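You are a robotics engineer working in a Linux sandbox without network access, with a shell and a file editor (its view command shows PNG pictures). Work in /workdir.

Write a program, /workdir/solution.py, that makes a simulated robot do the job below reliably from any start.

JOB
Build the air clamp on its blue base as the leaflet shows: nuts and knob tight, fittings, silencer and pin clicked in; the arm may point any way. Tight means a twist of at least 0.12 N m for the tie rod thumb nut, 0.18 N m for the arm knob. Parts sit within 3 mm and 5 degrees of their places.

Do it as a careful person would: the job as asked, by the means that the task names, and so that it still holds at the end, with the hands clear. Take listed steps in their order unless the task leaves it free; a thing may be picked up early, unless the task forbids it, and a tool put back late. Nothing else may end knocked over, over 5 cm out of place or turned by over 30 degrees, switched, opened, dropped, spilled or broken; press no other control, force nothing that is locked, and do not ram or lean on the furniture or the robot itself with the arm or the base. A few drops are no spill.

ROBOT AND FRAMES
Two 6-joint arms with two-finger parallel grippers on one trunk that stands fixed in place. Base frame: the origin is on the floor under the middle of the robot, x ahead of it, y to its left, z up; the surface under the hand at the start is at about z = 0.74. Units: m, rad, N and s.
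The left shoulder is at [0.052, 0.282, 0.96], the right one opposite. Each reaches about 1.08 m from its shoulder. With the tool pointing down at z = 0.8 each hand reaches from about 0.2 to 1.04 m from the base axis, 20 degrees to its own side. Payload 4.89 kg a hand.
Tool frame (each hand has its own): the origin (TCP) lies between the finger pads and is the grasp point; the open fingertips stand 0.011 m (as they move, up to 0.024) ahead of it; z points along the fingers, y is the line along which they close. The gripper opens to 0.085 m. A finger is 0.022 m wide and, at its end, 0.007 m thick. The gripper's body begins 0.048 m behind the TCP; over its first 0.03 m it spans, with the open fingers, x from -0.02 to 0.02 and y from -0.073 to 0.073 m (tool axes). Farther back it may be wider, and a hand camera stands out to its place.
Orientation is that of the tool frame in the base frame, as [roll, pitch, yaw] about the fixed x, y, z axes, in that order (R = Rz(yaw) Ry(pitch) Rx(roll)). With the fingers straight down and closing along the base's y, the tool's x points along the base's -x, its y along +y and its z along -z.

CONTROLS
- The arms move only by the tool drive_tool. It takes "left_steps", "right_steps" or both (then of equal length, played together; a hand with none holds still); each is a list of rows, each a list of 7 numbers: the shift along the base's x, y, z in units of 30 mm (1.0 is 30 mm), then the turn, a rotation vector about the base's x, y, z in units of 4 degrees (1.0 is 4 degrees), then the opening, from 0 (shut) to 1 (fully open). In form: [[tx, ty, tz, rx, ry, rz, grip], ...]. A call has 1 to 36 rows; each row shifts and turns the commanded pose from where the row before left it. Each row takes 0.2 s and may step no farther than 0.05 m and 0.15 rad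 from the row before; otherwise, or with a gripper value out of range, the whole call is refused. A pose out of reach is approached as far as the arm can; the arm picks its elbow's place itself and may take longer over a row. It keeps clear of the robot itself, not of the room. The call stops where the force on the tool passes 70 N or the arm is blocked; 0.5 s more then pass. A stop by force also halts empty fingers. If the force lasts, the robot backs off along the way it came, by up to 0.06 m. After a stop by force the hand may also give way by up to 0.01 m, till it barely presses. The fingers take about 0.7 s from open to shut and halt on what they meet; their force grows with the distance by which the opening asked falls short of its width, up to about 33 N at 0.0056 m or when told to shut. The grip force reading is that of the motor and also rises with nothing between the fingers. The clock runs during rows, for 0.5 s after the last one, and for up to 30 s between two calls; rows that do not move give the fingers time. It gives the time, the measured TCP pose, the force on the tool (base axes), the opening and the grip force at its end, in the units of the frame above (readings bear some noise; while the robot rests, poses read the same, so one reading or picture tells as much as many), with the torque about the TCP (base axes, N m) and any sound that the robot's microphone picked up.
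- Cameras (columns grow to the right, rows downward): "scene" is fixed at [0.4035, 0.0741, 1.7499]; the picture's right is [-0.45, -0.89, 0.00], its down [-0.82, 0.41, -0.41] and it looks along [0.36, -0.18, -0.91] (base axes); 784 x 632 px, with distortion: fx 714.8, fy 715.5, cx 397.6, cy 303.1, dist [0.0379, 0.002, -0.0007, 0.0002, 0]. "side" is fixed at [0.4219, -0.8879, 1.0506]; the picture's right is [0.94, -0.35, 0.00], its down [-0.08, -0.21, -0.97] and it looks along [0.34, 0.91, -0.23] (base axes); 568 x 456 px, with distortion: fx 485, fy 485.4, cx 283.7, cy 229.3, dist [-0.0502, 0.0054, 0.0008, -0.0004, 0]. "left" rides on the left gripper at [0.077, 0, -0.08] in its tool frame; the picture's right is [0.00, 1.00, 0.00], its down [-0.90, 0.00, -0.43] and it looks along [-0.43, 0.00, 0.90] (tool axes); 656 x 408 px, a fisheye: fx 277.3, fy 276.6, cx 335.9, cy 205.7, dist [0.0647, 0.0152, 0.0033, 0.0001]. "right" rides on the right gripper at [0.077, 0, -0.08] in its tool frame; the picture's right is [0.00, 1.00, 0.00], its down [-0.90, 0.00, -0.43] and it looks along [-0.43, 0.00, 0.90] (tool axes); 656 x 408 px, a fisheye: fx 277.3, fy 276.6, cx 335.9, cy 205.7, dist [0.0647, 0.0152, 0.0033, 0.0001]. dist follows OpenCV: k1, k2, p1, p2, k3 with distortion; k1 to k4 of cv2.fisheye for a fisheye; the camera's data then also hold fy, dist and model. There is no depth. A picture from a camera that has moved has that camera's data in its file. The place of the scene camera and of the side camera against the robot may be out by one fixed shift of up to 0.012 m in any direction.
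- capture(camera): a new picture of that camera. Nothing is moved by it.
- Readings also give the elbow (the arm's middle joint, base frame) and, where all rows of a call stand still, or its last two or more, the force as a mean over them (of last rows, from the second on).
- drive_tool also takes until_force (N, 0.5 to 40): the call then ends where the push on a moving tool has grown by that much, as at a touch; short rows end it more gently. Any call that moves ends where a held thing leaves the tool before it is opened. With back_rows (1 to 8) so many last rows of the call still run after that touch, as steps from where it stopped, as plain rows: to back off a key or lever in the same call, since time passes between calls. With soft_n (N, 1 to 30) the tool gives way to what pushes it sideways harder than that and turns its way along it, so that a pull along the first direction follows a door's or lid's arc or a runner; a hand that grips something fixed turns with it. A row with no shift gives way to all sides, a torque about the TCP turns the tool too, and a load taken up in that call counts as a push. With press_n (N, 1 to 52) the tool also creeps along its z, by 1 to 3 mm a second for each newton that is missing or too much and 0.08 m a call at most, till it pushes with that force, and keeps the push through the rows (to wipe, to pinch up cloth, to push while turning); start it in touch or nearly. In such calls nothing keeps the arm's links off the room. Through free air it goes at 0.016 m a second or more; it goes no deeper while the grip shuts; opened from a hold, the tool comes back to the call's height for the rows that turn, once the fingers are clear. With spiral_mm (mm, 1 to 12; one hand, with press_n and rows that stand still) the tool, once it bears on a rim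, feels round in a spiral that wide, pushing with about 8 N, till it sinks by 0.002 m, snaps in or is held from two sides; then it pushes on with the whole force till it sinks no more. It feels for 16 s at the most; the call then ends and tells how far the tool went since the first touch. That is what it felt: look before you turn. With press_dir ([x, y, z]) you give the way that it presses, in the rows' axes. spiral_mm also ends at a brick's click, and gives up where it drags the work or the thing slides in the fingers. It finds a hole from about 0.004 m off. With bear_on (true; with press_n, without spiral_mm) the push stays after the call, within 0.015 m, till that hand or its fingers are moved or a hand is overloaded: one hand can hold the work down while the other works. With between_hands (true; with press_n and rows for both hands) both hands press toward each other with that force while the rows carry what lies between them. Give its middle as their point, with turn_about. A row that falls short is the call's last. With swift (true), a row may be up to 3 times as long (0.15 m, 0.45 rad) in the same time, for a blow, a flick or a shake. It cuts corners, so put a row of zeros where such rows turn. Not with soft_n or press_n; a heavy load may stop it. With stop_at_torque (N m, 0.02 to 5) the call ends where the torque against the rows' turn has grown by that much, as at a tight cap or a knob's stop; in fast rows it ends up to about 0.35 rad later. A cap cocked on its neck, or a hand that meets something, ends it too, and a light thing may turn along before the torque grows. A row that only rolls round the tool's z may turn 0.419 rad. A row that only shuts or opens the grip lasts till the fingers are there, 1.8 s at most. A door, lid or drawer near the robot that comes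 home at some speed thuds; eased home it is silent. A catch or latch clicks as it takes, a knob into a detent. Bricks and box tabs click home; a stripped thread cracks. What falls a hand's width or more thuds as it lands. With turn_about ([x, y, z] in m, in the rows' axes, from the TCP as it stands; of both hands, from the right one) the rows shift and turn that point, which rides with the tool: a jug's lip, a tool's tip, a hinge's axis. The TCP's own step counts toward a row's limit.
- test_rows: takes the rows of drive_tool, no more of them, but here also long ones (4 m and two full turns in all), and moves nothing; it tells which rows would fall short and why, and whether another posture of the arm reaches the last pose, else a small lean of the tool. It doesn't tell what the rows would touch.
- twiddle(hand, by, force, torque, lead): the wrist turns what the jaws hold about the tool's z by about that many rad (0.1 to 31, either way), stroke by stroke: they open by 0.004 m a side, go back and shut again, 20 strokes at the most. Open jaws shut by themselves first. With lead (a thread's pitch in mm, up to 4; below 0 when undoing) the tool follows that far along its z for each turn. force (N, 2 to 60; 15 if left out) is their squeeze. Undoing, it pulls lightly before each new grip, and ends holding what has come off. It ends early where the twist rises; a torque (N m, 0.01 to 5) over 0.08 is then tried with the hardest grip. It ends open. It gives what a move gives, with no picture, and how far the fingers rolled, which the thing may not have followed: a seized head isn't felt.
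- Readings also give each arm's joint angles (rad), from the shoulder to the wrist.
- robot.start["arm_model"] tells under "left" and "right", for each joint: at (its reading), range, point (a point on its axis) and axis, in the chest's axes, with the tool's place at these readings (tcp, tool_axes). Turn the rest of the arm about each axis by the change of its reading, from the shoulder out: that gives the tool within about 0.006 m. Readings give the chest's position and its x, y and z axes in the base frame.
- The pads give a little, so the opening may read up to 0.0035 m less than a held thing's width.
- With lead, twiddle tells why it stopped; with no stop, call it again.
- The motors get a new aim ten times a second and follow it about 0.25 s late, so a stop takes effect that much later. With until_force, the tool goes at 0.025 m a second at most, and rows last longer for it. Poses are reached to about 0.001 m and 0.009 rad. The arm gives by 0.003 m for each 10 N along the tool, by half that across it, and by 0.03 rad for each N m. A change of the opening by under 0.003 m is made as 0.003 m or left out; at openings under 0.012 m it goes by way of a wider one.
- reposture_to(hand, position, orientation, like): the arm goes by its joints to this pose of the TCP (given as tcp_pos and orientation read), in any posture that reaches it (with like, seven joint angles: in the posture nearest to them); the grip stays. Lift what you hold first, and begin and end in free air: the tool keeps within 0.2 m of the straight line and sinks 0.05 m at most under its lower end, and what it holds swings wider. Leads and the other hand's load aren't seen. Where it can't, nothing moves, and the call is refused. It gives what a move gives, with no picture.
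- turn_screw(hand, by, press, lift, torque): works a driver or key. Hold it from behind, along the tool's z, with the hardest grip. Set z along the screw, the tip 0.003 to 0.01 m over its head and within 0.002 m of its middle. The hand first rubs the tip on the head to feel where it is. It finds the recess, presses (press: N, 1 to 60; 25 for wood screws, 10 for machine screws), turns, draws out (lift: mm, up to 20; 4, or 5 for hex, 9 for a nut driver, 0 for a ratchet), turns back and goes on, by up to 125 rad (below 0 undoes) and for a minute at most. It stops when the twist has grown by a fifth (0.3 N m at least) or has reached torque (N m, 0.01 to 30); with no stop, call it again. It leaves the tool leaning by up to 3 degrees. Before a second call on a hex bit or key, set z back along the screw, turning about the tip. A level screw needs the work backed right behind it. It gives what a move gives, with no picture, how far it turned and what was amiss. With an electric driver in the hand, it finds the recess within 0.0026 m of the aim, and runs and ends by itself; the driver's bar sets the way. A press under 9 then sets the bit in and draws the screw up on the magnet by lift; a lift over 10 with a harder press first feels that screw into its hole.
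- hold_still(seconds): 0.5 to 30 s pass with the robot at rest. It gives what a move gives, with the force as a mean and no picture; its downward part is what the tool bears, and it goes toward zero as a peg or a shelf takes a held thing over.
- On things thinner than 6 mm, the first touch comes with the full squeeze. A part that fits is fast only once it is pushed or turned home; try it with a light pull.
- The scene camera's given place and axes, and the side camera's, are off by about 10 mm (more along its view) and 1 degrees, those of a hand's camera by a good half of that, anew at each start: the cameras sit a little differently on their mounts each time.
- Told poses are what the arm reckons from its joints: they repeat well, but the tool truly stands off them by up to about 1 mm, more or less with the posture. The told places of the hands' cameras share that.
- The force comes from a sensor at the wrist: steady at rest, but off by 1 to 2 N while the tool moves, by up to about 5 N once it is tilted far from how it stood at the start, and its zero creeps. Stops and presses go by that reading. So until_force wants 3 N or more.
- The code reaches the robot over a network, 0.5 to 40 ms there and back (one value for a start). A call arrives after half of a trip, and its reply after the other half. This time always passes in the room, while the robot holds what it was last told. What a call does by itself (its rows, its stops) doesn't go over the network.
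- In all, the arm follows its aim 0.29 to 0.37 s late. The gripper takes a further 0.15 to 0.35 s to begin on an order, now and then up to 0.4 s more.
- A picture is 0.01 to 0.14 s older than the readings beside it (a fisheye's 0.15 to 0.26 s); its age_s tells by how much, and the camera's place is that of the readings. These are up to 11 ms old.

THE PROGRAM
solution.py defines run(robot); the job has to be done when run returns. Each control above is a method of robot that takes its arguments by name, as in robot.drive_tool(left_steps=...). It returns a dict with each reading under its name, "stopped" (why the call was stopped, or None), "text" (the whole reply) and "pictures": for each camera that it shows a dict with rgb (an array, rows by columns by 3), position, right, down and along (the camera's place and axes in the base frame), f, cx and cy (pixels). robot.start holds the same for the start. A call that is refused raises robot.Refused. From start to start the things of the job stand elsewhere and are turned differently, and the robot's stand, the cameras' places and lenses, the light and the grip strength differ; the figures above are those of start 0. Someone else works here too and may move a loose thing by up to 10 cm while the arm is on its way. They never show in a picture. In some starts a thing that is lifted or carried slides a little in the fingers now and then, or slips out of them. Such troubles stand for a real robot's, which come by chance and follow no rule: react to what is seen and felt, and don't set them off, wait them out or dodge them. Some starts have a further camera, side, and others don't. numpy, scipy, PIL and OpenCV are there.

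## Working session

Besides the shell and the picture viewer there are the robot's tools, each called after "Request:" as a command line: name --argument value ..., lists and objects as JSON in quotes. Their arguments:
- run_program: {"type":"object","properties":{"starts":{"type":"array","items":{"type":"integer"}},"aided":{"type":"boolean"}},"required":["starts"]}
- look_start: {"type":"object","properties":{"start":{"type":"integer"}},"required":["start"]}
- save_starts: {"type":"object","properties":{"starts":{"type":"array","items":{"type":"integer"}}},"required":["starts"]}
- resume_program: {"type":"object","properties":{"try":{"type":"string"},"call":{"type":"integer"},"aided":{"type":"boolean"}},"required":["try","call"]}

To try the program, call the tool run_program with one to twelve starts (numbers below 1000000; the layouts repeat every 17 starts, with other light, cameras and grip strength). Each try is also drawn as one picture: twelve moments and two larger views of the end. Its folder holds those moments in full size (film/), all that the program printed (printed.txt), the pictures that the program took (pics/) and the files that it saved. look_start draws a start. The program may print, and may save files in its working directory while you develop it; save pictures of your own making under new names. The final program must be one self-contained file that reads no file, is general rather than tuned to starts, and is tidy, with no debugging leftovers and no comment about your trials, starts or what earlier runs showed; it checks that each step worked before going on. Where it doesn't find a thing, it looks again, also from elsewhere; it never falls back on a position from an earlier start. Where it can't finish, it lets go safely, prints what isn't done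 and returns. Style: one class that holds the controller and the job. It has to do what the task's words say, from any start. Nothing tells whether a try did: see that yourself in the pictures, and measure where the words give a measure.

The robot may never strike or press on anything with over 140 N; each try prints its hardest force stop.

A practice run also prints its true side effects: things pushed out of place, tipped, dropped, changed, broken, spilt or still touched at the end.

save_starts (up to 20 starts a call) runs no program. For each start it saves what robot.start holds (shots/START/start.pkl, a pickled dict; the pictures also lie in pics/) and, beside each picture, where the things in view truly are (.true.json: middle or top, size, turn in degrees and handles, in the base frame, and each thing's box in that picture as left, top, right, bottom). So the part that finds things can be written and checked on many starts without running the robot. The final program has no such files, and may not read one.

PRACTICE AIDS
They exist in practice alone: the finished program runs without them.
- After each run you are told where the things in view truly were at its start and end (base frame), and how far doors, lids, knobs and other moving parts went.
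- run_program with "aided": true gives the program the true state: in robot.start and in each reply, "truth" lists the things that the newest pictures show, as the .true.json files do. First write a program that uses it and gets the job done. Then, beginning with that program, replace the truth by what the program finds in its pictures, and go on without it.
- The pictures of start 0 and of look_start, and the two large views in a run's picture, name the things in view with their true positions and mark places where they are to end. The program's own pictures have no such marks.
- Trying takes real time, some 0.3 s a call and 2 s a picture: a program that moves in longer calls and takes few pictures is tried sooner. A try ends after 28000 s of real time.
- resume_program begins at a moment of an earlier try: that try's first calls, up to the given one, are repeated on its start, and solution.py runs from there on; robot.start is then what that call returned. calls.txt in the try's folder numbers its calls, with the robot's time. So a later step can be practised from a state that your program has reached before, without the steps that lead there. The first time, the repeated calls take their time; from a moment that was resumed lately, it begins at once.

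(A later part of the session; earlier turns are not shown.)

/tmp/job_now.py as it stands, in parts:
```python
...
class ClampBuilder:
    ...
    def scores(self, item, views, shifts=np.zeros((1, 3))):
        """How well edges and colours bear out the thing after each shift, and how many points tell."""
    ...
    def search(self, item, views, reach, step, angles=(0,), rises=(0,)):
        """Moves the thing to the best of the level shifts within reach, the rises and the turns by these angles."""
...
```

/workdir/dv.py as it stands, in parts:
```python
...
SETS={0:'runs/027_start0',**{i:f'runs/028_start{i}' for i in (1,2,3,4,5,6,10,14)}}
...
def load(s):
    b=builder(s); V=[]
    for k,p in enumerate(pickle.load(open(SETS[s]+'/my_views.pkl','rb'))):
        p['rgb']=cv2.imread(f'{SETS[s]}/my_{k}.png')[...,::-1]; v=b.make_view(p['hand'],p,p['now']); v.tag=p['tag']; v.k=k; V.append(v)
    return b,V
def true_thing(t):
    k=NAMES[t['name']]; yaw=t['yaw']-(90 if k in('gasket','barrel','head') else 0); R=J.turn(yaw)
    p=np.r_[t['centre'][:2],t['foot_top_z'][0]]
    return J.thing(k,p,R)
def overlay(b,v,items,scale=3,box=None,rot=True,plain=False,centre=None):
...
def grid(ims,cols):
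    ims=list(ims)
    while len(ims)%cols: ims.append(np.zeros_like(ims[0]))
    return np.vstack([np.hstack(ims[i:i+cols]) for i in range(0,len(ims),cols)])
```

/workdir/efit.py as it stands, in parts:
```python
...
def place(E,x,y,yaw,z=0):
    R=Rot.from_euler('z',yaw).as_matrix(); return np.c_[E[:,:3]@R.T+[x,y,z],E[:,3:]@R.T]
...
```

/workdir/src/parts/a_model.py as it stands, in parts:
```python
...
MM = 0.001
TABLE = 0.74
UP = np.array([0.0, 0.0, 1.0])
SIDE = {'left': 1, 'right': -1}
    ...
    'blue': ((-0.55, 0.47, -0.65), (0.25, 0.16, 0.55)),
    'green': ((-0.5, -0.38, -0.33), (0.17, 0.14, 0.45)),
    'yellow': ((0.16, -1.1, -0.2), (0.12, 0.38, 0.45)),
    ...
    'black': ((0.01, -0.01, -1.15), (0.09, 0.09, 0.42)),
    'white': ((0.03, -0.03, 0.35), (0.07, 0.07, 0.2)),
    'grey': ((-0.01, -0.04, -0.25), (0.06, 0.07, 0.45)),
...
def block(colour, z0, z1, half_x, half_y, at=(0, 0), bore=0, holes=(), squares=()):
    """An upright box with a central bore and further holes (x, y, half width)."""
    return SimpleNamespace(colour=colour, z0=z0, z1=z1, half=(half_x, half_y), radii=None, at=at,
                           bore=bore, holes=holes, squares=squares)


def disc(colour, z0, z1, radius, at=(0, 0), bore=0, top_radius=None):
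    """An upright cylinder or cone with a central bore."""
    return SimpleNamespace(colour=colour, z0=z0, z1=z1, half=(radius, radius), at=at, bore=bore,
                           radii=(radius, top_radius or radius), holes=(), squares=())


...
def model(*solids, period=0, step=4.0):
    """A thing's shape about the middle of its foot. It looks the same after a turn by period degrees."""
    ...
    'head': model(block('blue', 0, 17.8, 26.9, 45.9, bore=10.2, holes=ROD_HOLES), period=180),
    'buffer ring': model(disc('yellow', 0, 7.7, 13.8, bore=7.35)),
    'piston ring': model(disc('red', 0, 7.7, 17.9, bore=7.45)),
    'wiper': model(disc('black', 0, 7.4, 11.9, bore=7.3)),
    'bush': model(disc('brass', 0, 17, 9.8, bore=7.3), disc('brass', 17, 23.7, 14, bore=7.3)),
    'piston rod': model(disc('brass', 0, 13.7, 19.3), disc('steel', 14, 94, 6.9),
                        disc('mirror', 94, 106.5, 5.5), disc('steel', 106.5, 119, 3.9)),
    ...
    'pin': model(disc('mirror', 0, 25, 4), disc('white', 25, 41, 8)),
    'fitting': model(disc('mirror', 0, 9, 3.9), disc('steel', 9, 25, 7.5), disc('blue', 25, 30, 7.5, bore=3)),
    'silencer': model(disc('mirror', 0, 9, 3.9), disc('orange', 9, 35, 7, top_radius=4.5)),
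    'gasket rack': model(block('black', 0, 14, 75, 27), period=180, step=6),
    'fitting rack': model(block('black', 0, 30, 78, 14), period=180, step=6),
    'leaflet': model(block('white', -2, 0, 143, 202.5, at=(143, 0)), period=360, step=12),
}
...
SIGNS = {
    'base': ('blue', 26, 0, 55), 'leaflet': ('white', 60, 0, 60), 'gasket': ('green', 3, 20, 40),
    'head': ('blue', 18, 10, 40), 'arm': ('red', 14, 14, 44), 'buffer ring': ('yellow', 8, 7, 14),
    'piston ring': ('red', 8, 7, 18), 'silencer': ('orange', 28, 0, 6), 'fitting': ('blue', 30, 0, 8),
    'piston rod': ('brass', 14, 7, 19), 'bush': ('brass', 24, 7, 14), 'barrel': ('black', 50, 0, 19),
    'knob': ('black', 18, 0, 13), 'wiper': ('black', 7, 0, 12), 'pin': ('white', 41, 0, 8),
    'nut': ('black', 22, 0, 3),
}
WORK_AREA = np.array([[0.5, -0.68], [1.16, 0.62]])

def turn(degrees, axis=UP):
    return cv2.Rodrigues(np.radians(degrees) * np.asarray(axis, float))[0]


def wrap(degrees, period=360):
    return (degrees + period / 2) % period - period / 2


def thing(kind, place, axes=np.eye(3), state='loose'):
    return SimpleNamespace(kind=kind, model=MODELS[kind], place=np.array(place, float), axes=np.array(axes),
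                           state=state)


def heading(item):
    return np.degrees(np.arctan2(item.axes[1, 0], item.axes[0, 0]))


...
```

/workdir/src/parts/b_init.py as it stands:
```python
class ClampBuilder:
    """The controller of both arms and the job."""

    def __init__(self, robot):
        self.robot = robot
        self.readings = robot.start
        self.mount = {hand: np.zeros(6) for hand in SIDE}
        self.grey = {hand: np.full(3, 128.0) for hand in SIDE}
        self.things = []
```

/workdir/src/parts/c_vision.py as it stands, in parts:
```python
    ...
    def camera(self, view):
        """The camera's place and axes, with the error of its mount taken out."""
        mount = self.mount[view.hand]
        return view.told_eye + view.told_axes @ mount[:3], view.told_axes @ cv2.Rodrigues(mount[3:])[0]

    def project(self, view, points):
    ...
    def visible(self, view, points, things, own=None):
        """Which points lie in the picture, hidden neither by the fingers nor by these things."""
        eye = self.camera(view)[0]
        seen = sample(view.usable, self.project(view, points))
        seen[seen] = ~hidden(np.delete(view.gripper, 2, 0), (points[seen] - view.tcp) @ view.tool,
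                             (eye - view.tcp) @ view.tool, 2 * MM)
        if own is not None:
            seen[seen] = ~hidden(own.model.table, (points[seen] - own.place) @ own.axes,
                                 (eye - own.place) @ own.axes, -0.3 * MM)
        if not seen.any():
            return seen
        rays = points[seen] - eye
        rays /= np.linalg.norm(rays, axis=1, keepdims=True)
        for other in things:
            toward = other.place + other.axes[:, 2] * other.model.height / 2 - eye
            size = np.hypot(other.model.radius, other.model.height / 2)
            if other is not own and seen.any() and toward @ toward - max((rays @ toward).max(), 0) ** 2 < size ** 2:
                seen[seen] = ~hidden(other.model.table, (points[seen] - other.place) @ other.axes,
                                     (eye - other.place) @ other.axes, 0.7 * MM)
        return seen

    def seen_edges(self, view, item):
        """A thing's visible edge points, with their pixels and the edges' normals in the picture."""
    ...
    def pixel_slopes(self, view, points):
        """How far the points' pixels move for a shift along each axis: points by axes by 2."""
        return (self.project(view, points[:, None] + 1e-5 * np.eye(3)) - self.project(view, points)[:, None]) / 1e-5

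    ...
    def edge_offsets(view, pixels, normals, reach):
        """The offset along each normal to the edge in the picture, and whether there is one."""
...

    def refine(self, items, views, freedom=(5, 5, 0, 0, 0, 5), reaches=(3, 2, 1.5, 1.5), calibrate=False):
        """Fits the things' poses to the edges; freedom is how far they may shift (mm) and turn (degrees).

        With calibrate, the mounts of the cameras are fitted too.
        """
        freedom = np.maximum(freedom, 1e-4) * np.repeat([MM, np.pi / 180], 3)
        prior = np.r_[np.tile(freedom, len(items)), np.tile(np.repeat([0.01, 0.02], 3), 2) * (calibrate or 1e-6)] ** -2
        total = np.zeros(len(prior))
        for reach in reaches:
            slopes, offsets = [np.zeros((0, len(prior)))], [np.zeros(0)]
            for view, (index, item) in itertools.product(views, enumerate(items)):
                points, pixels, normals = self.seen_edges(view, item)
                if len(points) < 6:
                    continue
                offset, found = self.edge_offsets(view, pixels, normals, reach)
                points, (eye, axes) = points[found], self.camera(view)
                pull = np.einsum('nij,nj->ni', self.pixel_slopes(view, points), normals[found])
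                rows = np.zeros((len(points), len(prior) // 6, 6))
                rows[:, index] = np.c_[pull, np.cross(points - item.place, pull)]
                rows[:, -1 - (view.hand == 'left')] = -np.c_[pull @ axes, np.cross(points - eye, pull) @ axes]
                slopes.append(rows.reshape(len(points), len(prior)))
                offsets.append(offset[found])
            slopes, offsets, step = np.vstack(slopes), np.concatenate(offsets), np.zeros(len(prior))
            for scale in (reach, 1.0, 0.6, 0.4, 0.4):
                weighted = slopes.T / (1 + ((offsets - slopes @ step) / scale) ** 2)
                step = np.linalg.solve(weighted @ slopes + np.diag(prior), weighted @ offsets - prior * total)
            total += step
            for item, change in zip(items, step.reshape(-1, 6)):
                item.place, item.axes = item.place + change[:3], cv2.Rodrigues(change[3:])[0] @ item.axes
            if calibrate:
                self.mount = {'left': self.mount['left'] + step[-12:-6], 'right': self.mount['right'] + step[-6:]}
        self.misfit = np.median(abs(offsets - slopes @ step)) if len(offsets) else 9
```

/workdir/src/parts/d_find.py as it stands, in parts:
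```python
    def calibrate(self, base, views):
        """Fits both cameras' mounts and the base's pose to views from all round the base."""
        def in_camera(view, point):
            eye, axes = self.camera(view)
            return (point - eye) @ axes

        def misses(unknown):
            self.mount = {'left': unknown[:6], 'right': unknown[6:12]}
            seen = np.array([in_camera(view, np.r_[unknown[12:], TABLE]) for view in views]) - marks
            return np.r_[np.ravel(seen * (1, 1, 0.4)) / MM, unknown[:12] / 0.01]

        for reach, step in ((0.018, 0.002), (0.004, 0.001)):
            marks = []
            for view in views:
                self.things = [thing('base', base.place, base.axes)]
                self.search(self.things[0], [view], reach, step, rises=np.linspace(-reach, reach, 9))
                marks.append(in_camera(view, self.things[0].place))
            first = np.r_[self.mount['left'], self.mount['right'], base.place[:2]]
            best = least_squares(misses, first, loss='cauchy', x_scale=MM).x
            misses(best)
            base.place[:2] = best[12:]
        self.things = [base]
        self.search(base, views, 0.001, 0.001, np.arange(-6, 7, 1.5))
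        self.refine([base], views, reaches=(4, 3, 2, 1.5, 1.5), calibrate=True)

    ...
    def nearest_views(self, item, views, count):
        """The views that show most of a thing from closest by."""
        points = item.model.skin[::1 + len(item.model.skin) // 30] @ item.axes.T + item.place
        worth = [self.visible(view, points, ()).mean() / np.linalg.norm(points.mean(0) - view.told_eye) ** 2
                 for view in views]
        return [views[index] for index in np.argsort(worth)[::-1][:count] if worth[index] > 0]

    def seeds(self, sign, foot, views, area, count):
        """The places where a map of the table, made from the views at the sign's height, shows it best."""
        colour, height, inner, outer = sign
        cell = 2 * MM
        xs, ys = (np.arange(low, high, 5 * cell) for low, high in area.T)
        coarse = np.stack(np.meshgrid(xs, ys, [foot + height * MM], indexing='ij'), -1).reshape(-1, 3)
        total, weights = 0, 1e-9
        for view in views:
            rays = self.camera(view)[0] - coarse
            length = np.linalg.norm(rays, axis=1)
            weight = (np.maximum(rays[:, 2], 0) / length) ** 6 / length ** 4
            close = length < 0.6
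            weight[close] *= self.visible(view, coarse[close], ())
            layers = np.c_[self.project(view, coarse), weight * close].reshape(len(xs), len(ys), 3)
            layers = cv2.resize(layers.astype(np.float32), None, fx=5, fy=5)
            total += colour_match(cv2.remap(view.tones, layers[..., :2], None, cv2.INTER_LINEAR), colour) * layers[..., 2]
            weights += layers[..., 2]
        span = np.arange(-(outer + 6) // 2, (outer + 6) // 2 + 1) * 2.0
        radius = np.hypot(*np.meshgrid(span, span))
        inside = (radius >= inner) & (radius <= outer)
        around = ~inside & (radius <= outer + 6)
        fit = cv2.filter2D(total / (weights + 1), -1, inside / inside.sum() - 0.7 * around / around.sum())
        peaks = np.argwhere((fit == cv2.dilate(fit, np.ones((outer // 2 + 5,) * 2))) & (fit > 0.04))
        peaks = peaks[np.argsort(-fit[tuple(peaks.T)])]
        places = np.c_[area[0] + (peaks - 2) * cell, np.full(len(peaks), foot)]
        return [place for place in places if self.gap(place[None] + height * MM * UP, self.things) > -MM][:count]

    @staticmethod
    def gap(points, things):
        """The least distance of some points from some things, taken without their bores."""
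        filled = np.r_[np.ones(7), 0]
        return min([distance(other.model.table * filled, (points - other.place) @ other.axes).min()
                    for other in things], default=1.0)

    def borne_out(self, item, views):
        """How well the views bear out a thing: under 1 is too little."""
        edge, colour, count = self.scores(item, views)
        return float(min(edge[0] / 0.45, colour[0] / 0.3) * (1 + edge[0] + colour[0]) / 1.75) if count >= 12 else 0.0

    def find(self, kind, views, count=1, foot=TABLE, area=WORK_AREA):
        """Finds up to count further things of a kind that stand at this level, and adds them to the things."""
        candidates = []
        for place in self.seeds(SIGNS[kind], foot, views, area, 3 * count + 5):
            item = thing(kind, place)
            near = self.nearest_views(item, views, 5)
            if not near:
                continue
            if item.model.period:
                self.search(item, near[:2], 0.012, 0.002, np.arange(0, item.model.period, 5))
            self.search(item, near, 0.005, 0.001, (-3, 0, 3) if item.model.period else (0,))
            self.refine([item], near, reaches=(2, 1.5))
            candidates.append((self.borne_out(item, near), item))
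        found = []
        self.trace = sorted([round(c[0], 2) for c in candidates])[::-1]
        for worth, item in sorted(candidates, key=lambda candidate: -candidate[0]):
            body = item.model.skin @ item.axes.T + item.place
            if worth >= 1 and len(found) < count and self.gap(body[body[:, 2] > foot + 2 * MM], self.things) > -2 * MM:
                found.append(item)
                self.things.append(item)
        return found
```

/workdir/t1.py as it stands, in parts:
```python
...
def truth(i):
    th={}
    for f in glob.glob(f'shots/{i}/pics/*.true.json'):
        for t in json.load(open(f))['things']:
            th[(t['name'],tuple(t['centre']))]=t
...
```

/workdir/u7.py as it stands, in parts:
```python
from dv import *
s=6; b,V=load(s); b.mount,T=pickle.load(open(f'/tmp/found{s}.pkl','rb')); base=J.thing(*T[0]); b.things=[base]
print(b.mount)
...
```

```bash
cd /workdir; python3 - <<'E'
p='src/parts/c_vision.py'; s=open(p).read()
s=s.replace('''        """The camera's place and axes, with the error of its mount taken out."""
        mount = self.mount[view.hand]
        return view.told_eye + view.told_axes @ mount[:3], view.told_axes @ cv2.Rodrigues(mount[3:])[0]
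''','''        """The camera's place and axes, with the errors of its mount and of its arm taken out."""
        shift, twist, arm_error = self.errors[view.hand]
        return view.told_eye + view.told_axes @ shift + arm_error, view.told_axes @ cv2.Rodrigues(twist)[0]
''')
a=s.index("    def refine(")
s=s[:a]+'''    def refine(self, items, views, freedom=(5, 5, 0, 0, 0, 5), reaches=(3, 2, 1.5, 1.5), calibrate=False):
        """Fits the things' poses to the edges; freedom is how far they may shift (mm) and turn (degrees).

        With calibrate, the errors of the cameras' mounts and of the arms are fitted too.
        """
        freedom = np.maximum(freedom, 1e-4) * np.repeat([MM, np.pi / 180], 3)
        leeway = np.repeat([0.01, 0.02, 0.0003], 3) * (1 if calibrate else 1e-6)
        prior = np.r_[leeway, leeway, np.tile(freedom, len(items))] ** -2
        total = np.zeros(len(prior))
        for reach in reaches:
            slopes, offsets = [np.zeros((0, len(prior)))], [np.zeros(0)]
            for view, (index, item) in itertools.product(views, enumerate(items)):
                if np.linalg.norm(item.place - view.told_eye) > 0.5:
                    continue
                points, pixels, normals = self.seen_edges(view, item)
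                if len(points) < 6:
                    continue
                offset, found = self.edge_offsets(view, pixels, normals, reach)
                points, (eye, axes) = points[found], self.camera(view)
                pull = np.einsum('nij,nj->ni', self.pixel_slopes(view, points), normals[found])
                rows, first = np.zeros((len(points), len(prior))), 9 * (view.hand == 'right')
                rows[:, first:first + 9] = -np.c_[pull @ axes, np.cross(points - eye, pull) @ axes, pull]
                rows[:, 18 + 6 * index:24 + 6 * index] = np.c_[pull, np.cross(points - item.place, pull)]
                slopes.append(rows)
                offsets.append(offset[found])
            slopes, offsets, step = np.vstack(slopes), np.concatenate(offsets), np.zeros(len(prior))
            for scale in (1, 0.5, 0.3, 0.3):
                weighted = slopes.T / (1 + ((offsets - slopes @ step) / (scale * reach)) ** 2)
                step = np.linalg.solve(weighted @ slopes + np.diag(prior), weighted @ offsets - prior * total)
            total += step
            for item, change in zip(items, step[18:].reshape(-1, 6)):
                item.place, item.axes = item.place + change[:3], cv2.Rodrigues(change[3:])[0] @ item.axes
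            if calibrate:
                for hand, change in zip(SIDE, step[:18].reshape(2, 3, 3)):
                    self.errors[hand] += change
        self.misfit = np.median(abs(offsets - slopes @ step)) if len(offsets) else 9

'''
s=s.replace("(points[seen] - view.tcp) @ view.tool,\n                             (eye - view.tcp) @ view.tool, 2 * MM)","(points[seen] - view.tcp) @ view.tool,\n                             (eye - view.tcp) @ view.tool, 2.5 * MM)")
open(p,'w').write(s)
p='src/parts/b_init.py'; s=open(p).read()
s=s.replace("self.mount = {hand: np.zeros(6) for hand in SIDE}","self.errors = {hand: np.zeros((3, 3)) for hand in SIDE}"); open(p,'w').write(s)
p='src/parts/d_find.py'; s=open(p).read()
s=s.replace("            self.mount = {'left': unknown[:6], 'right': unknown[6:12]}\n","            self.errors['left'][:2], self.errors['right'][:2] = unknown[:12].reshape(2, 2, 3)\n")
s=s.replace("first = np.r_[self.mount['left'], self.mount['right'], base.place[:2]]","first = np.r_[self.errors['left'][:2].ravel(), self.errors['right'][:2].ravel(), base.place[:2]]")
s=s.replace("reaches=(4, 3, 2, 1.5, 1.5), calibrate","reaches=(4, 4, 3, 2, 1.5), calibrate")
s=s.replace("near[:2], 0.012, 0.002, np.arange(0, item.model.period, 5))","near[:2], 0.009, 0.003, np.arange(0, item.model.period, 6))")
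open(p,'w').write(s)
p='src/parts/a_model.py'; s=open(p).read()
s=s.replace("disc('steel', 9, 25, 7.5), disc('blue', 25, 30, 7.5, bore=3))","disc('mirror', 9, 25, 7.5), disc('azure', 25, 30, 6.6, bore=2.6))")
s=s.replace("block('black', 0, 14, 75, 27)","block('black', 0, 14, 75, 34)").replace("block('black', 0, 30, 78, 14), period","block('black', 0, 30, 78, 14), block('mirror', 0, 7, 98, 10), period")
s=s.replace("'fitting': ('blue', 30, 0, 8)","'fitting': ('azure', 30, 0, 7)").replace("'nut': ('black', 22, 0, 3)","'nut': ('hole', 22, 0, 3)").replace("'barrel': ('black', 50","'barrel': ('hole', 50")
s=s.replace("    'green':","    'azure': ((-0.25, 0.28, -0.5), (0.15, 0.13, 0.5)),\n    'green':").replace("    'white':","    'hole': ((0.0, 0.0, -1.6), (0.2, 0.2, 0.9)),\n    'white':")
open(p,'w').write(s)
E
cat > u5.py <<'E'
from dv import *
ims=[]; OUT={}
for s in eval(sys.argv[1]):
    b,V=load(s); t0=time.time()
    p=b.seeds(J.SIGNS['base'],.74,[v for v in V if v.tag=='survey'],J.WORK_AREA,3)
    base=J.thing('base',p[0]+[.0187,0,0]); b.things=[base]
    W=[v for v in V if len(b.seen_edges(v,base)[0])>90 and np.linalg.norm(v.told_eye-base.place)<0.45]
    b.calibrate(base,W)
    e0={h:b.errors[h].copy() for h in J.SIDE}
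    print(s,len(W),base.place*1000,round(J.heading(base),2),'L',b.errors['left'][2]*1000,'R',b.errors['right'][2]*1000,round(b.misfit,3),round(time.time()-t0,1))
    T=[true_thing(t) for t in truth(s)]; L=[]
    for kind,n,foot in (('gasket',2,.754),('head',1,.74),('arm',1,.74),('buffer ring',2,.74),('piston ring',1,.74),('silencer',1,.761),('fitting',2,.761),('piston rod',1,.74),('bush',1,.74),('barrel',1,.74),('knob',1,.74),('wiper',1,.74),('pin',1,.74),('nut',4,.74)):
        F=b.find(kind,V,n,foot); E=[]
        for f in F:
            c=[t for t in T if t.kind==kind]
            if c:
                t=min(c,key=lambda t:np.linalg.norm(t.place-f.place)); E.append(np.linalg.norm(t.place-f.place)*1000+abs(J.wrap(J.heading(f)-J.heading(t),f.model.period) if f.model.period else 0))
        L.append(f"{kind[:6]}{'' if len(F)==n else ' MISSING'} {max(E,default=0):.1f} {b.trace[n-1:n+1]}")
    print('   ',' '.join(L),round(time.time()-t0))
    b.refine([t for t in b.things if t.kind not in('piston rod','knob','fitting','silencer','pin')],V,reaches=(2,1.5,1.5),calibrate=True)
    print('    ',base.place*1000,round(J.heading(base),2),*[((b.errors[h]-e0[h])*1000).ravel().round(1) for h in J.SIDE],round(b.misfit,3))
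    pickle.dump((b.errors,[(t.kind,t.place,t.axes) for t in b.things]),open(f'/tmp/found{s}.pkl','wb'))
E
(python3 u5.py "(0,1,2,3,4)" > /tmp/o1 2>&1 &  OMP_NUM_THREADS=1 python3 u5.py "(5,6,10,14)" > /tmp/o2 2>&1; wait); cat /tmp/o1 /tmp/o2
```

```text
0 23 [864.019 -59.898 740.   ] 0.02 L [ 0.176 -0.202  0.154] R [-0.176  0.2    0.046] 0.23 4.6
    gasket 1.4 [2.91, 0.26] head 0.7 [2.84, 0.26] arm 0.6 [2.12, 0.23] buffer 0.7 [2.61, 0.36] piston 0.8 [2.8, 0.15] silenc 0.0 [1.86, 0.2] fittin 0.0 [1.94, 0.42] piston 0.9 [2.01, 0.31] bush 0.0 [2.26, 0.43] barrel 0.7 [2.37, 0.27] knob 0.7 [2.55, 1.14] wiper 0.6 [2.66, 0.86] pin 0.0 [2.25, 0.5] nut MISSING 0.0 [0.27, 0.26] 45
     [864.042 -59.892 740.   ] 0.0 [ 0.2 -0.5  0.2 -1.7 -0.8  0.3  0.   0.   0.1] [-0.1 -0.4  0.3 -1.4  0.5  0.4 -0.  -0.   0.2] 0.234
1 23 [864.116  39.97  740.   ] -0.0 L [ 0.248 -0.149  0.33 ] R [-0.248  0.148 -0.084] 0.236 3.8
    gasket 0.4 [2.91, 0.22] head 1.2 [2.88, 0.22] arm 0.8 [2.31, 0.3] buffer 0.6 [2.76, 0.41] piston 0.5 [2.85, 0.11] silenc 0.0 [1.92, 0.16] fittin 0.0 [1.68, 0.36] piston 0.4 [1.9, 0.36] bush 0.4 [2.5, 0.38] barrel 0.4 [2.32, 0.28] knob 0.5 [2.56, 1.14] wiper 0.3 [2.69, 0.95] pin 0.0 [1.87, 0.31] nut MISSING 0.1 [0.11, 0.1] 49
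     [864.141  39.972 740.   ] -0.01 [ 0.7 -0.3  0.1 -0.7 -2.9 -0.1 -0.   0.   0.2] [-0.3 -0.1  0.2 -0.4  1.4  0.4  0.  -0.  -0.1] 0.261
2 23 [ 863.586 -110.697  740.   ] -0.04 L [-0.033 -0.291  0.42 ] R [0.033 0.288 0.018] 0.247 5.0
    gasket 1.3 [2.96, 0.28] head 0.8 [2.88, 0.4] arm 1.6 [1.92, 0.24] buffer 0.9 [2.76, 0.44] piston 0.4 [2.8, 0.14] silenc 0.0 [1.84, 0.34] fittin 0.0 [1.48, 0.42] piston 0.3 [2.08, 0.25] bush 0.2 [2.22, 0.72] barrel 1.2 [2.14, 0.23] knob 0.8 [2.49, 1.04] wiper 0.3 [2.7, 0.67] pin 0.0 [1.66, 0.57] nut MISSING 0.0 [0.29, 0.15] 56
     [ 863.609 -110.675  740.   ] -0.04 [ 0.7 -0.   0.1  0.1 -2.1 -0.8  0.  -0.   0. ] [-0.1 -0.1  0.3 -0.1  0.6  0.3 -0.   0.   0.2] 0.243
3 23 [863.542  40.191 740.   ] 0.05 L [-0.159  0.317  0.414] R [ 0.159 -0.316  0.682] 0.285 3.4
    gasket 0.9 [2.84, 0.24] head 1.3 [2.8, 0.36] arm 1.4 [2.38, 0.26] buffer 0.9 [2.62, 0.42] piston 0.6 [2.76, 0.1] silenc 0.0 [1.72, 0.26] fittin 0.0 [1.77, 0.44] piston 0.3 [1.75, 0.3] bush 0.6 [2.14, 0.43] barrel 1.7 [2.3, 0.22] knob 0.3 [2.42, 0.83] wiper 0.2 [2.18, 1.05] pin 0.0 [1.84, 0.47] nut MISSING 0.0 [0.15, 0.14] 27
     [863.677  40.149 740.   ] -0.03 [ 1.1 -0.1  0.4 -0.  -4.1 -0.3  0.1  0.   0.1] [-0.2 -0.5  0.9 -1.1  0.5  2.2 -0.1 -0.   0.5] 0.298
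4 23 [863.877 -60.373 740.   ] -0.07 L [-0.36  -0.215 -0.21 ] R [0.359 0.214 0.47 ] 0.265 2.7
    gasket 0.8 [2.86, 0.24] head 0.6 [2.82, 0.43] arm 0.6 [2.35, 0.21] buffer 1.3 [2.7, 0.24] piston 0.3 [2.72, 0.19] silenc 0.0 [1.69, 0.19] fittin 0.0 [1.71, 0.38] piston 0.4 [1.84, 0.27] bush 0.2 [2.18, 0.46] barrel 0.6 [2.27, 0.19] knob 0.5 [2.58, 0.72] wiper 0.5 [2.59, 0.89] pin 0.0 [1.79, 0.55] nut MISSING 0.5 [0.16, 0.13] 25
     [863.905 -60.364 740.   ] -0.08 [ 0.5  0.6  0.1  2.3 -2.2 -0.5  0.   0.  -0.1] [-0.  -0.3  0.4 -0.5  0.2  0.1 -0.  -0.   0.2] 0.282
5 22 [ 864.179 -160.558  740.   ] 0.0 L [-0.056  0.116  0.767] R [ 0.056 -0.117  0.129] 0.249 4.1
    gasket 1.0 [2.84, 0.3] head 0.8 [2.87, 0.38] arm 0.7 [2.35, 0.17] buffer 1.0 [2.63, 0.38] piston 1.2 [2.7, 0.12] silenc 0.0 [1.74, 0.2] fittin 0.0 [1.37, 0.27] piston 0.2 [1.93, 0.23] bush 1.1 [2.01, 0.69] barrel 1.4 [2.13, 0.25] knob 0.8 [2.3, 0.8] wiper 0.9 [2.42, 0.71] pin 0.0 [2.07, 0.46] nut MISSING 0.4 [0.24, 0.22] 40
     [ 864.255 -160.614  740.   ] -0.02 [ 1.4  0.8  0.5  3.6 -5.3 -0.5  0.   0.1  0.3] [-0.  -0.3  0.4 -0.6  0.2  0.4 -0.  -0.1  0.3] 0.278
6 22 [ 864.407 -159.692  740.   ] 0.02 L [-0.479 -0.57   0.268] R [0.478 0.568 0.312] 0.25 3.3
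    gasket 1.7 [2.9, 0.44] head 0.5 [2.85, 0.32] arm 0.7 [2.27, 0.49] buffer 1.4 [1.31, 0.38] piston 0.7 [2.78, 0.13] silenc 0.0 [1.9, 0.11] fittin 0.0 [1.62, 0.29] piston 0.6 [1.97, 0.36] bush 0.8 [2.4, 0.52] barrel 1.2 [2.57, 0.21] knob 0.7 [2.34, 0.79] wiper 0.6 [2.43, 0.83] pin 0.0 [1.64, 0.59] nut MISSING 0.0 [0.2, 0.17] 42
     [ 864.439 -159.674  740.   ] 0.02 [ 0.4  0.3  0.   1.6 -1.4 -0.5  0.  -0.   0. ] [-0.1 -0.5  0.3 -1.4  0.3  0.2 -0.   0.   0.3] 0.251
10 22 [863.983 -10.466 740.   ] -0.06 L [ 0.138 -0.058 -0.106] R [-0.138  0.056  0.234] 0.22 3.0
    gasket 0.7 [2.78, 0.3] head 0.4 [2.68, 0.27] arm 0.9 [2.25, 0.49] buffer 0.4 [2.29, 0.39] piston 0.4 [2.83, 0.1] silenc 0.0 [2.01, 0.16] fittin 0.0 [1.96, 0.38] piston 0.3 [1.9, 0.36] bush 0.3 [2.29, 0.36] barrel 0.3 [2.58, 0.23] knob 0.4 [2.55, 0.68] wiper 0.5 [2.28, 0.66] pin 0.0 [2.14, 0.35] nut MISSING 0.0 [0.16, 0.15] 40
     [864.015 -10.445 740.   ] -0.07 [ 0.7  0.6 -0.1  1.8 -2.6 -0.8  0.  -0.  -0.1] [-0.1 -0.7  0.4 -2.4  0.2  0.1 -0.   0.   0.3] 0.234
14 23 [864.103 -59.941 740.   ] -0.04 L [0.012 0.374 0.411] R [-0.012 -0.375  0.025] 0.24 3.8
    gasket 0.5 [2.9, 0.24] head 0.9 [2.83, 0.41] arm 0.5 [2.08, 0.18] buffer 0.6 [2.89, 0.47] piston 0.5 [2.82, 0.15] silenc 0.0 [1.8, 0.33] fittin 0.0 [1.88, 0.32] piston 0.3 [2.03, 0.2] bush 0.7 [2.52, 0.46] barrel 1.0 [2.37, 0.23] knob 0.6 [2.57, 1.17] wiper 0.3 [2.79, 0.93] pin 0.0 [2.25, 0.5] nut MISSING 0.3 [0.19, 0.13] 31
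     [864.16  -59.917 740.   ] -0.01 [ 0.4  0.1  0.2  0.3 -1.6 -1.3 -0.   0.  -0. ] [-0.2 -0.3  0.3 -0.7  0.9 -0.2  0.  -0.   0.2] 0.248
```

```bash
cd /workdir; cat >> src/parts/d_find.py <<'E'
    def find_leaflet(self, views):
        """Finds the leaflet, which leans back from the robot and must not be touched."""
        candidates = []
        for place in self.seeds(SIGNS['leaflet'], TABLE, views, WORK_AREA, 2):
            leaflet = thing('leaflet', place - (0.06, 0, 0), turn(-LEAFLET_LEAN, (0, 1, 0)), 'fixed')
            near = self.nearest_views(leaflet, views, 8)
            for step in (0.012, 0.012, 0.012, 0.012, 0.006, 0.003, 0.002):
                self.search(leaflet, near, 4 * step, step, 400 * step * np.arange(-1, 2))
            self.refine([leaflet], near, reaches=(4, 3, 2))
            candidates.append((self.borne_out(leaflet, near), leaflet))
        worth, leaflet = max(candidates, key=lambda candidate: candidate[0], default=(0, None))
        self.trace = [c[0] for c in candidates]
        return [leaflet] if worth > 0.6 else []

E
sed -i "s/^WORK_AREA = /LEAFLET_LEAN = 57\nWORK_AREA = /" src/parts/a_model.py
cat > u6.py <<'E'
from dv import *
ims=[]
for s in SETS:
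    b,V=load(s); b.errors,T=pickle.load(open(f'/tmp/found{s}.pkl','rb')); b.things=[J.thing(*t) for t in T if t[0]!='nut']
    t0=time.time(); L=b.find_leaflet(V); b.things+=L
    print(s,b.trace,[(l.place,J.heading(l),b.scores(l,V)) for l in L],time.time()-t0)
    if L:
        l=J.thing('leaflet',L[0].place,L[0].axes); b.refine([l],V,(5,5,5,3,3,3)); print('  ',l.place,np.degrees(np.arcsin(l.axes[2,0])),b.misfit)
    ims+=[overlay(b,V[k],L,1) for k in (11,)]
    sil=[t for t in b.things if t.kind=='silencer'][0]
    G=[t for t in b.things if t.kind=='gasket']
    b.things+=[J.thing('fitting rack',[sil.place[0],sil.place[1]+.06,.74],J.turn(90)),J.thing('gasket rack',np.r_[(G[0].place+G[1].place)[:2]/2,.74])]
    P=np.array(b.seeds(J.SIGNS['nut'],.74,V,J.WORK_AREA,200)); N=[true_thing(t).place for t in truth(s) if 'nut' in t['name']]
    print('   nut ranks',[(int(np.linalg.norm(P-n,axis=1).argmin()),round(np.linalg.norm(P-n,axis=1).min()*1000)) for n in N],len(P), P[:6,:2].round(2).tolist())
cv2.imwrite('v/a.png',grid(ims,3))
E
python3 u6.py
```

```text
0 [0.007749814382342334, 1.5901981006093795] [(array([ 1.03 , -0.147,  0.74 ]), np.float64(-1.2942126927639668), (array([0.557]), array([0.465]), 663))] 1.2381987571716309
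   [ 1.03  -0.147  0.74 ] 56.99999999037742 9
   nut ranks [(65, 1), (30, 0), (59, 1), (94, 1)] 200 [[1.02, -0.65], [1.07, 0.54], [0.89, 0.25], [0.86, 0.23], [0.71, -0.42], [0.71, -0.41]]
1 [2.067731135262033, 1.039164555124176] [(array([1.044, 0.07 , 0.74 ]), np.float64(-6.072120682282236), (array([0.601]), array([0.477]), 664))] 1.294297456741333
   [1.044 0.07  0.74 ] 57.0000000172849 9
   nut ranks [(17, 1), (7, 1), (15, 0), (28, 1)] 200 [[0.89, 0.34], [1.01, -0.65], [1.01, -0.56], [0.85, 0.36], [1.01, -0.66], [0.92, 0.35]]
2 [2.210542216574784, 1.8990476586604734] [(array([ 1.045, -0.069,  0.74 ]), np.float64(-3.3608944859883008), (array([0.72]), array([0.565]), 717))] 1.8372211456298828
   [ 1.045 -0.069  0.74 ] 56.99999999688464 9
   nut ranks [(39, 1), (45, 1), (35, 1), (104, 1)] 200 [[0.89, 0.19], [0.85, 0.19], [1.12, 0.5], [0.92, 0.19], [0.65, 0.11], [0.88, 0.22]]
3 [1.8761722848093672, 2.004720475236838] [(array([1.076, 0.039, 0.74 ]), np.float64(-0.34139372143426594), (array([0.708]), array([0.45]), 585))] 1.2140448093414307
   [1.076 0.039 0.74 ] 57.00000000829371 9
   nut ranks [(34, 1), (36, 1), (32, 2), (83, 1)] 200 [[1.01, -0.66], [0.89, 0.34], [1.01, -0.56], [0.92, 0.34], [0.85, 0.35], [1.01, -0.67]]
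4 [2.0782476916227917, 0.5838044838812664] [(array([ 1.056, -0.057,  0.74 ]), np.float64(1.3921312755377413), (array([0.649]), array([0.494]), 675))] 1.2157795429229736
   [ 1.056 -0.057  0.74 ] 57.0000000095172 9
   nut ranks [(21, 1), (19, 1), (59, 0), (9, 1)] 200 [[0.93, 0.26], [1.01, -0.65], [0.93, 0.27], [0.93, 0.23], [0.71, -0.42], [0.89, 0.24]]
5 [2.0705909144049075, 1.8015043134188513] [(array([ 1.054, -0.247,  0.74 ]), np.float64(-3.787453327237398), (array([0.642]), array([0.55]), 717))] 1.5494792461395264
   [ 1.054 -0.247  0.74 ] 57.00000001423395 9
   nut ranks [(21, 1), (45, 1), (78, 1), (14, 1)] 200 [[0.74, -0.5], [0.89, 0.14], [0.91, 0.14], [0.71, -0.53], [0.73, -0.53], [1.08, 0.47]]
6 [1.8352833867456246, 1.1488559866426464] [(array([ 0.985, -0.056,  0.74 ]), np.float64(-0.9951907304855594), (array([0.602]), array([0.5]), 933))] 1.4785816669464111
   [ 0.985 -0.056  0.74 ] 56.99999999745333 9
   nut ranks [(20, 0), (27, 1), (49, 1), (17, 1)] 200 [[1.05, 0.21], [0.89, 0.14], [0.62, -0.47], [0.85, 0.12], [1.09, 0.47], [1.08, 0.47]]
10 [2.2538977598859136, 1.3889537614733531] [(array([ 1.033, -0.105,  0.74 ]), np.float64(0.011022823434991343), (array([0.552]), array([0.481]), 686))] 1.8060085773468018
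   [ 1.033 -0.105  0.74 ] 57.00000000944876 9
   nut ranks [(19, 0), (36, 1), (17, 1), (38, 1)] 200 [[1.05, 0.59], [1.01, -0.61], [1.01, -0.65], [0.74, 0.44], [0.71, -0.38], [0.9, 0.3]]
14 [0.5873468127347364, 1.9348438068869835] [(array([ 1.024, -0.006,  0.74 ]), np.float64(0.8085506442888678), (array([0.558]), array([0.48]), 614))] 1.6879668235778809
   [ 1.024 -0.006  0.74 ] 57.000000016741105 9
   nut ranks [(19, 1), (11, 1), (45, 1), (20, 0)] 200 [[1.01, -0.66], [1.01, -0.65], [0.89, 0.24], [1.07, 0.54], [0.85, 0.25], [0.71, -0.42]]
```

View /workdir/v/a.png

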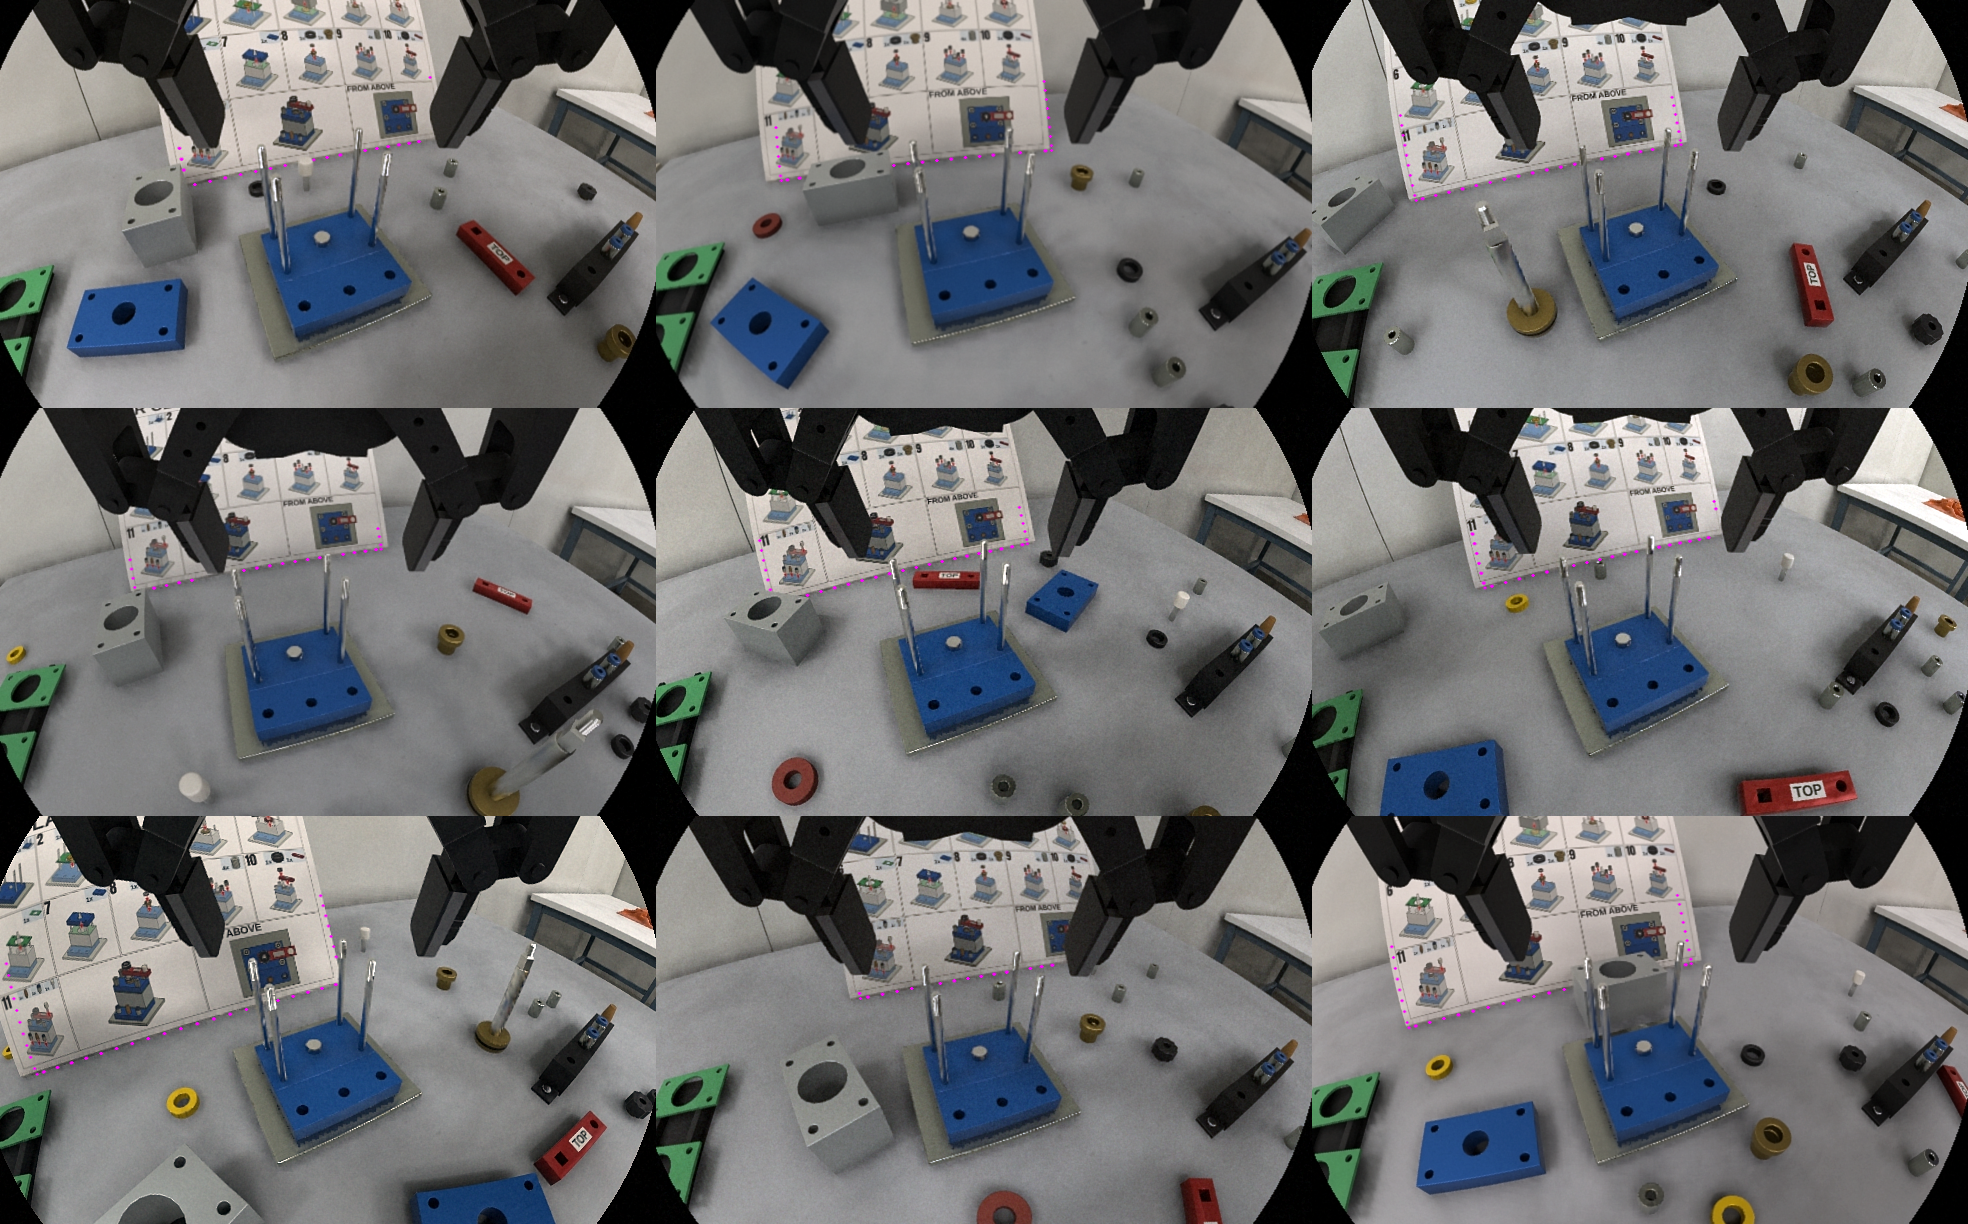

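```bash
cd /workdir; python3 - <<'E'
p='src/parts/a_model.py'; s=open(p).read()
s=s.replace("model(block('white', -2, 0, 143, 202.5, at=(143, 0)), period=360, step=12)","model(block('white', -2, 0, 148, 210, at=(148, 0)), block('mirror', -120, -2, 148, 208, at=(148, 0)),\n                     period=360, step=14)")
open(p,'w').write(s)
p='src/parts/d_find.py'; s=open(p).read()
s=s.replace("- 0.7 * around / around.sum()","- around / around.sum()")
s=s.replace("""        return [place for place in places if self.gap(place[None] + height * MM * UP, self.things) > -MM][:count]
""","""        free = (place for place in places if self.gap(place + np.outer((4, height), MM * UP), self.things) > 0)
        return list(itertools.islice(free, count))
""")
open(p,'w').write(s)
E
sed -i 's/    if L:$/    if 0:/; s/print(s,b.trace,.*/print(s,np.round(b.trace,2),L[0].place,round(J.heading(L[0]),1))/' u6.py; python3 u6.py
```

```text
0 [1.02 1.67] [ 1.031 -0.139  0.74 ] -1.0
   nut ranks [(33, 1), (7, 0), (27, 1), (50, 1)] 200 [[1.02, -0.65], [1.07, 0.54], [1.02, -0.66], [0.71, -0.42], [0.59, 0.34], [1.0, 0.54]]
1 [1.81 1.62] [1.045 0.089 0.74 ] -5.7
   nut ranks [(6, 1), (3, 1), (5, 0), (9, 1)] 200 [[1.01, -0.65], [1.01, -0.56], [1.01, -0.66], [0.67, -0.36], [0.59, -0.35], [0.91, -0.2]]
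2 [2.09 2.09] [ 1.045 -0.066  0.74 ] -3.3
   nut ranks [(14, 1), (20, 1), (13, 1), (59, 1)] 200 [[1.12, 0.5], [1.06, 0.17], [1.03, 0.25], [0.78, 0.21], [0.7, 0.12], [1.09, 0.2]]
3 [1.57 1.53] [1.076 0.037 0.74 ] -0.2
   nut ranks [(10, 1), (6, 1), (5, 2), (28, 1)] 200 [[1.01, -0.66], [1.01, -0.56], [1.01, -0.67], [0.59, -0.37], [0.71, -0.32], [0.7, 0.03]]
4 [1.74 0.4 ] [ 1.056 -0.057  0.74 ] 1.7
   nut ranks [(6, 1), (7, 1), (21, 0), (1, 1)] 200 [[1.01, -0.65], [0.74, -0.05], [0.78, 0.25], [1.01, -0.67], [1.08, 0.56], [1.09, 0.54]]
5 [2.01 1.5 ] [ 1.055 -0.239  0.74 ] -3.6
   nut ranks [(7, 1), (14, 1), (24, 1), (5, 1)] 200 [[0.93, 0.14], [0.93, 0.16], [0.93, 0.12], [0.71, -0.53], [1.07, 0.15], [0.62, -0.42]]
6 [1.84 1.37] [ 0.985 -0.045  0.74 ] -1.0
   nut ranks [(2, 0), (8, 1), (16, 1), (1, 1)] 200 [[1.08, 0.47], [1.01, -0.44], [1.03, -0.5], [1.09, 0.47], [0.71, -0.53], [1.13, 0.47]]
10 [1.98 0.94] [ 1.032 -0.098  0.74 ] 0.1
   nut ranks [(4, 0), (14, 1), (5, 1), (19, 1)] 200 [[1.05, 0.59], [1.01, -0.61], [1.01, -0.65], [0.71, -0.38], [0.96, -0.35], [0.65, -0.27]]
14 [0.79 1.69] [ 1.025 -0.014  0.74 ] 0.6
   nut ranks [(3, 1), (5, 1), (14, 1), (8, 2)] 200 [[1.07, 0.54], [1.01, -0.66], [1.01, -0.65], [0.73, 0.03], [0.59, 0.35], [0.75, -0.02]]
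```

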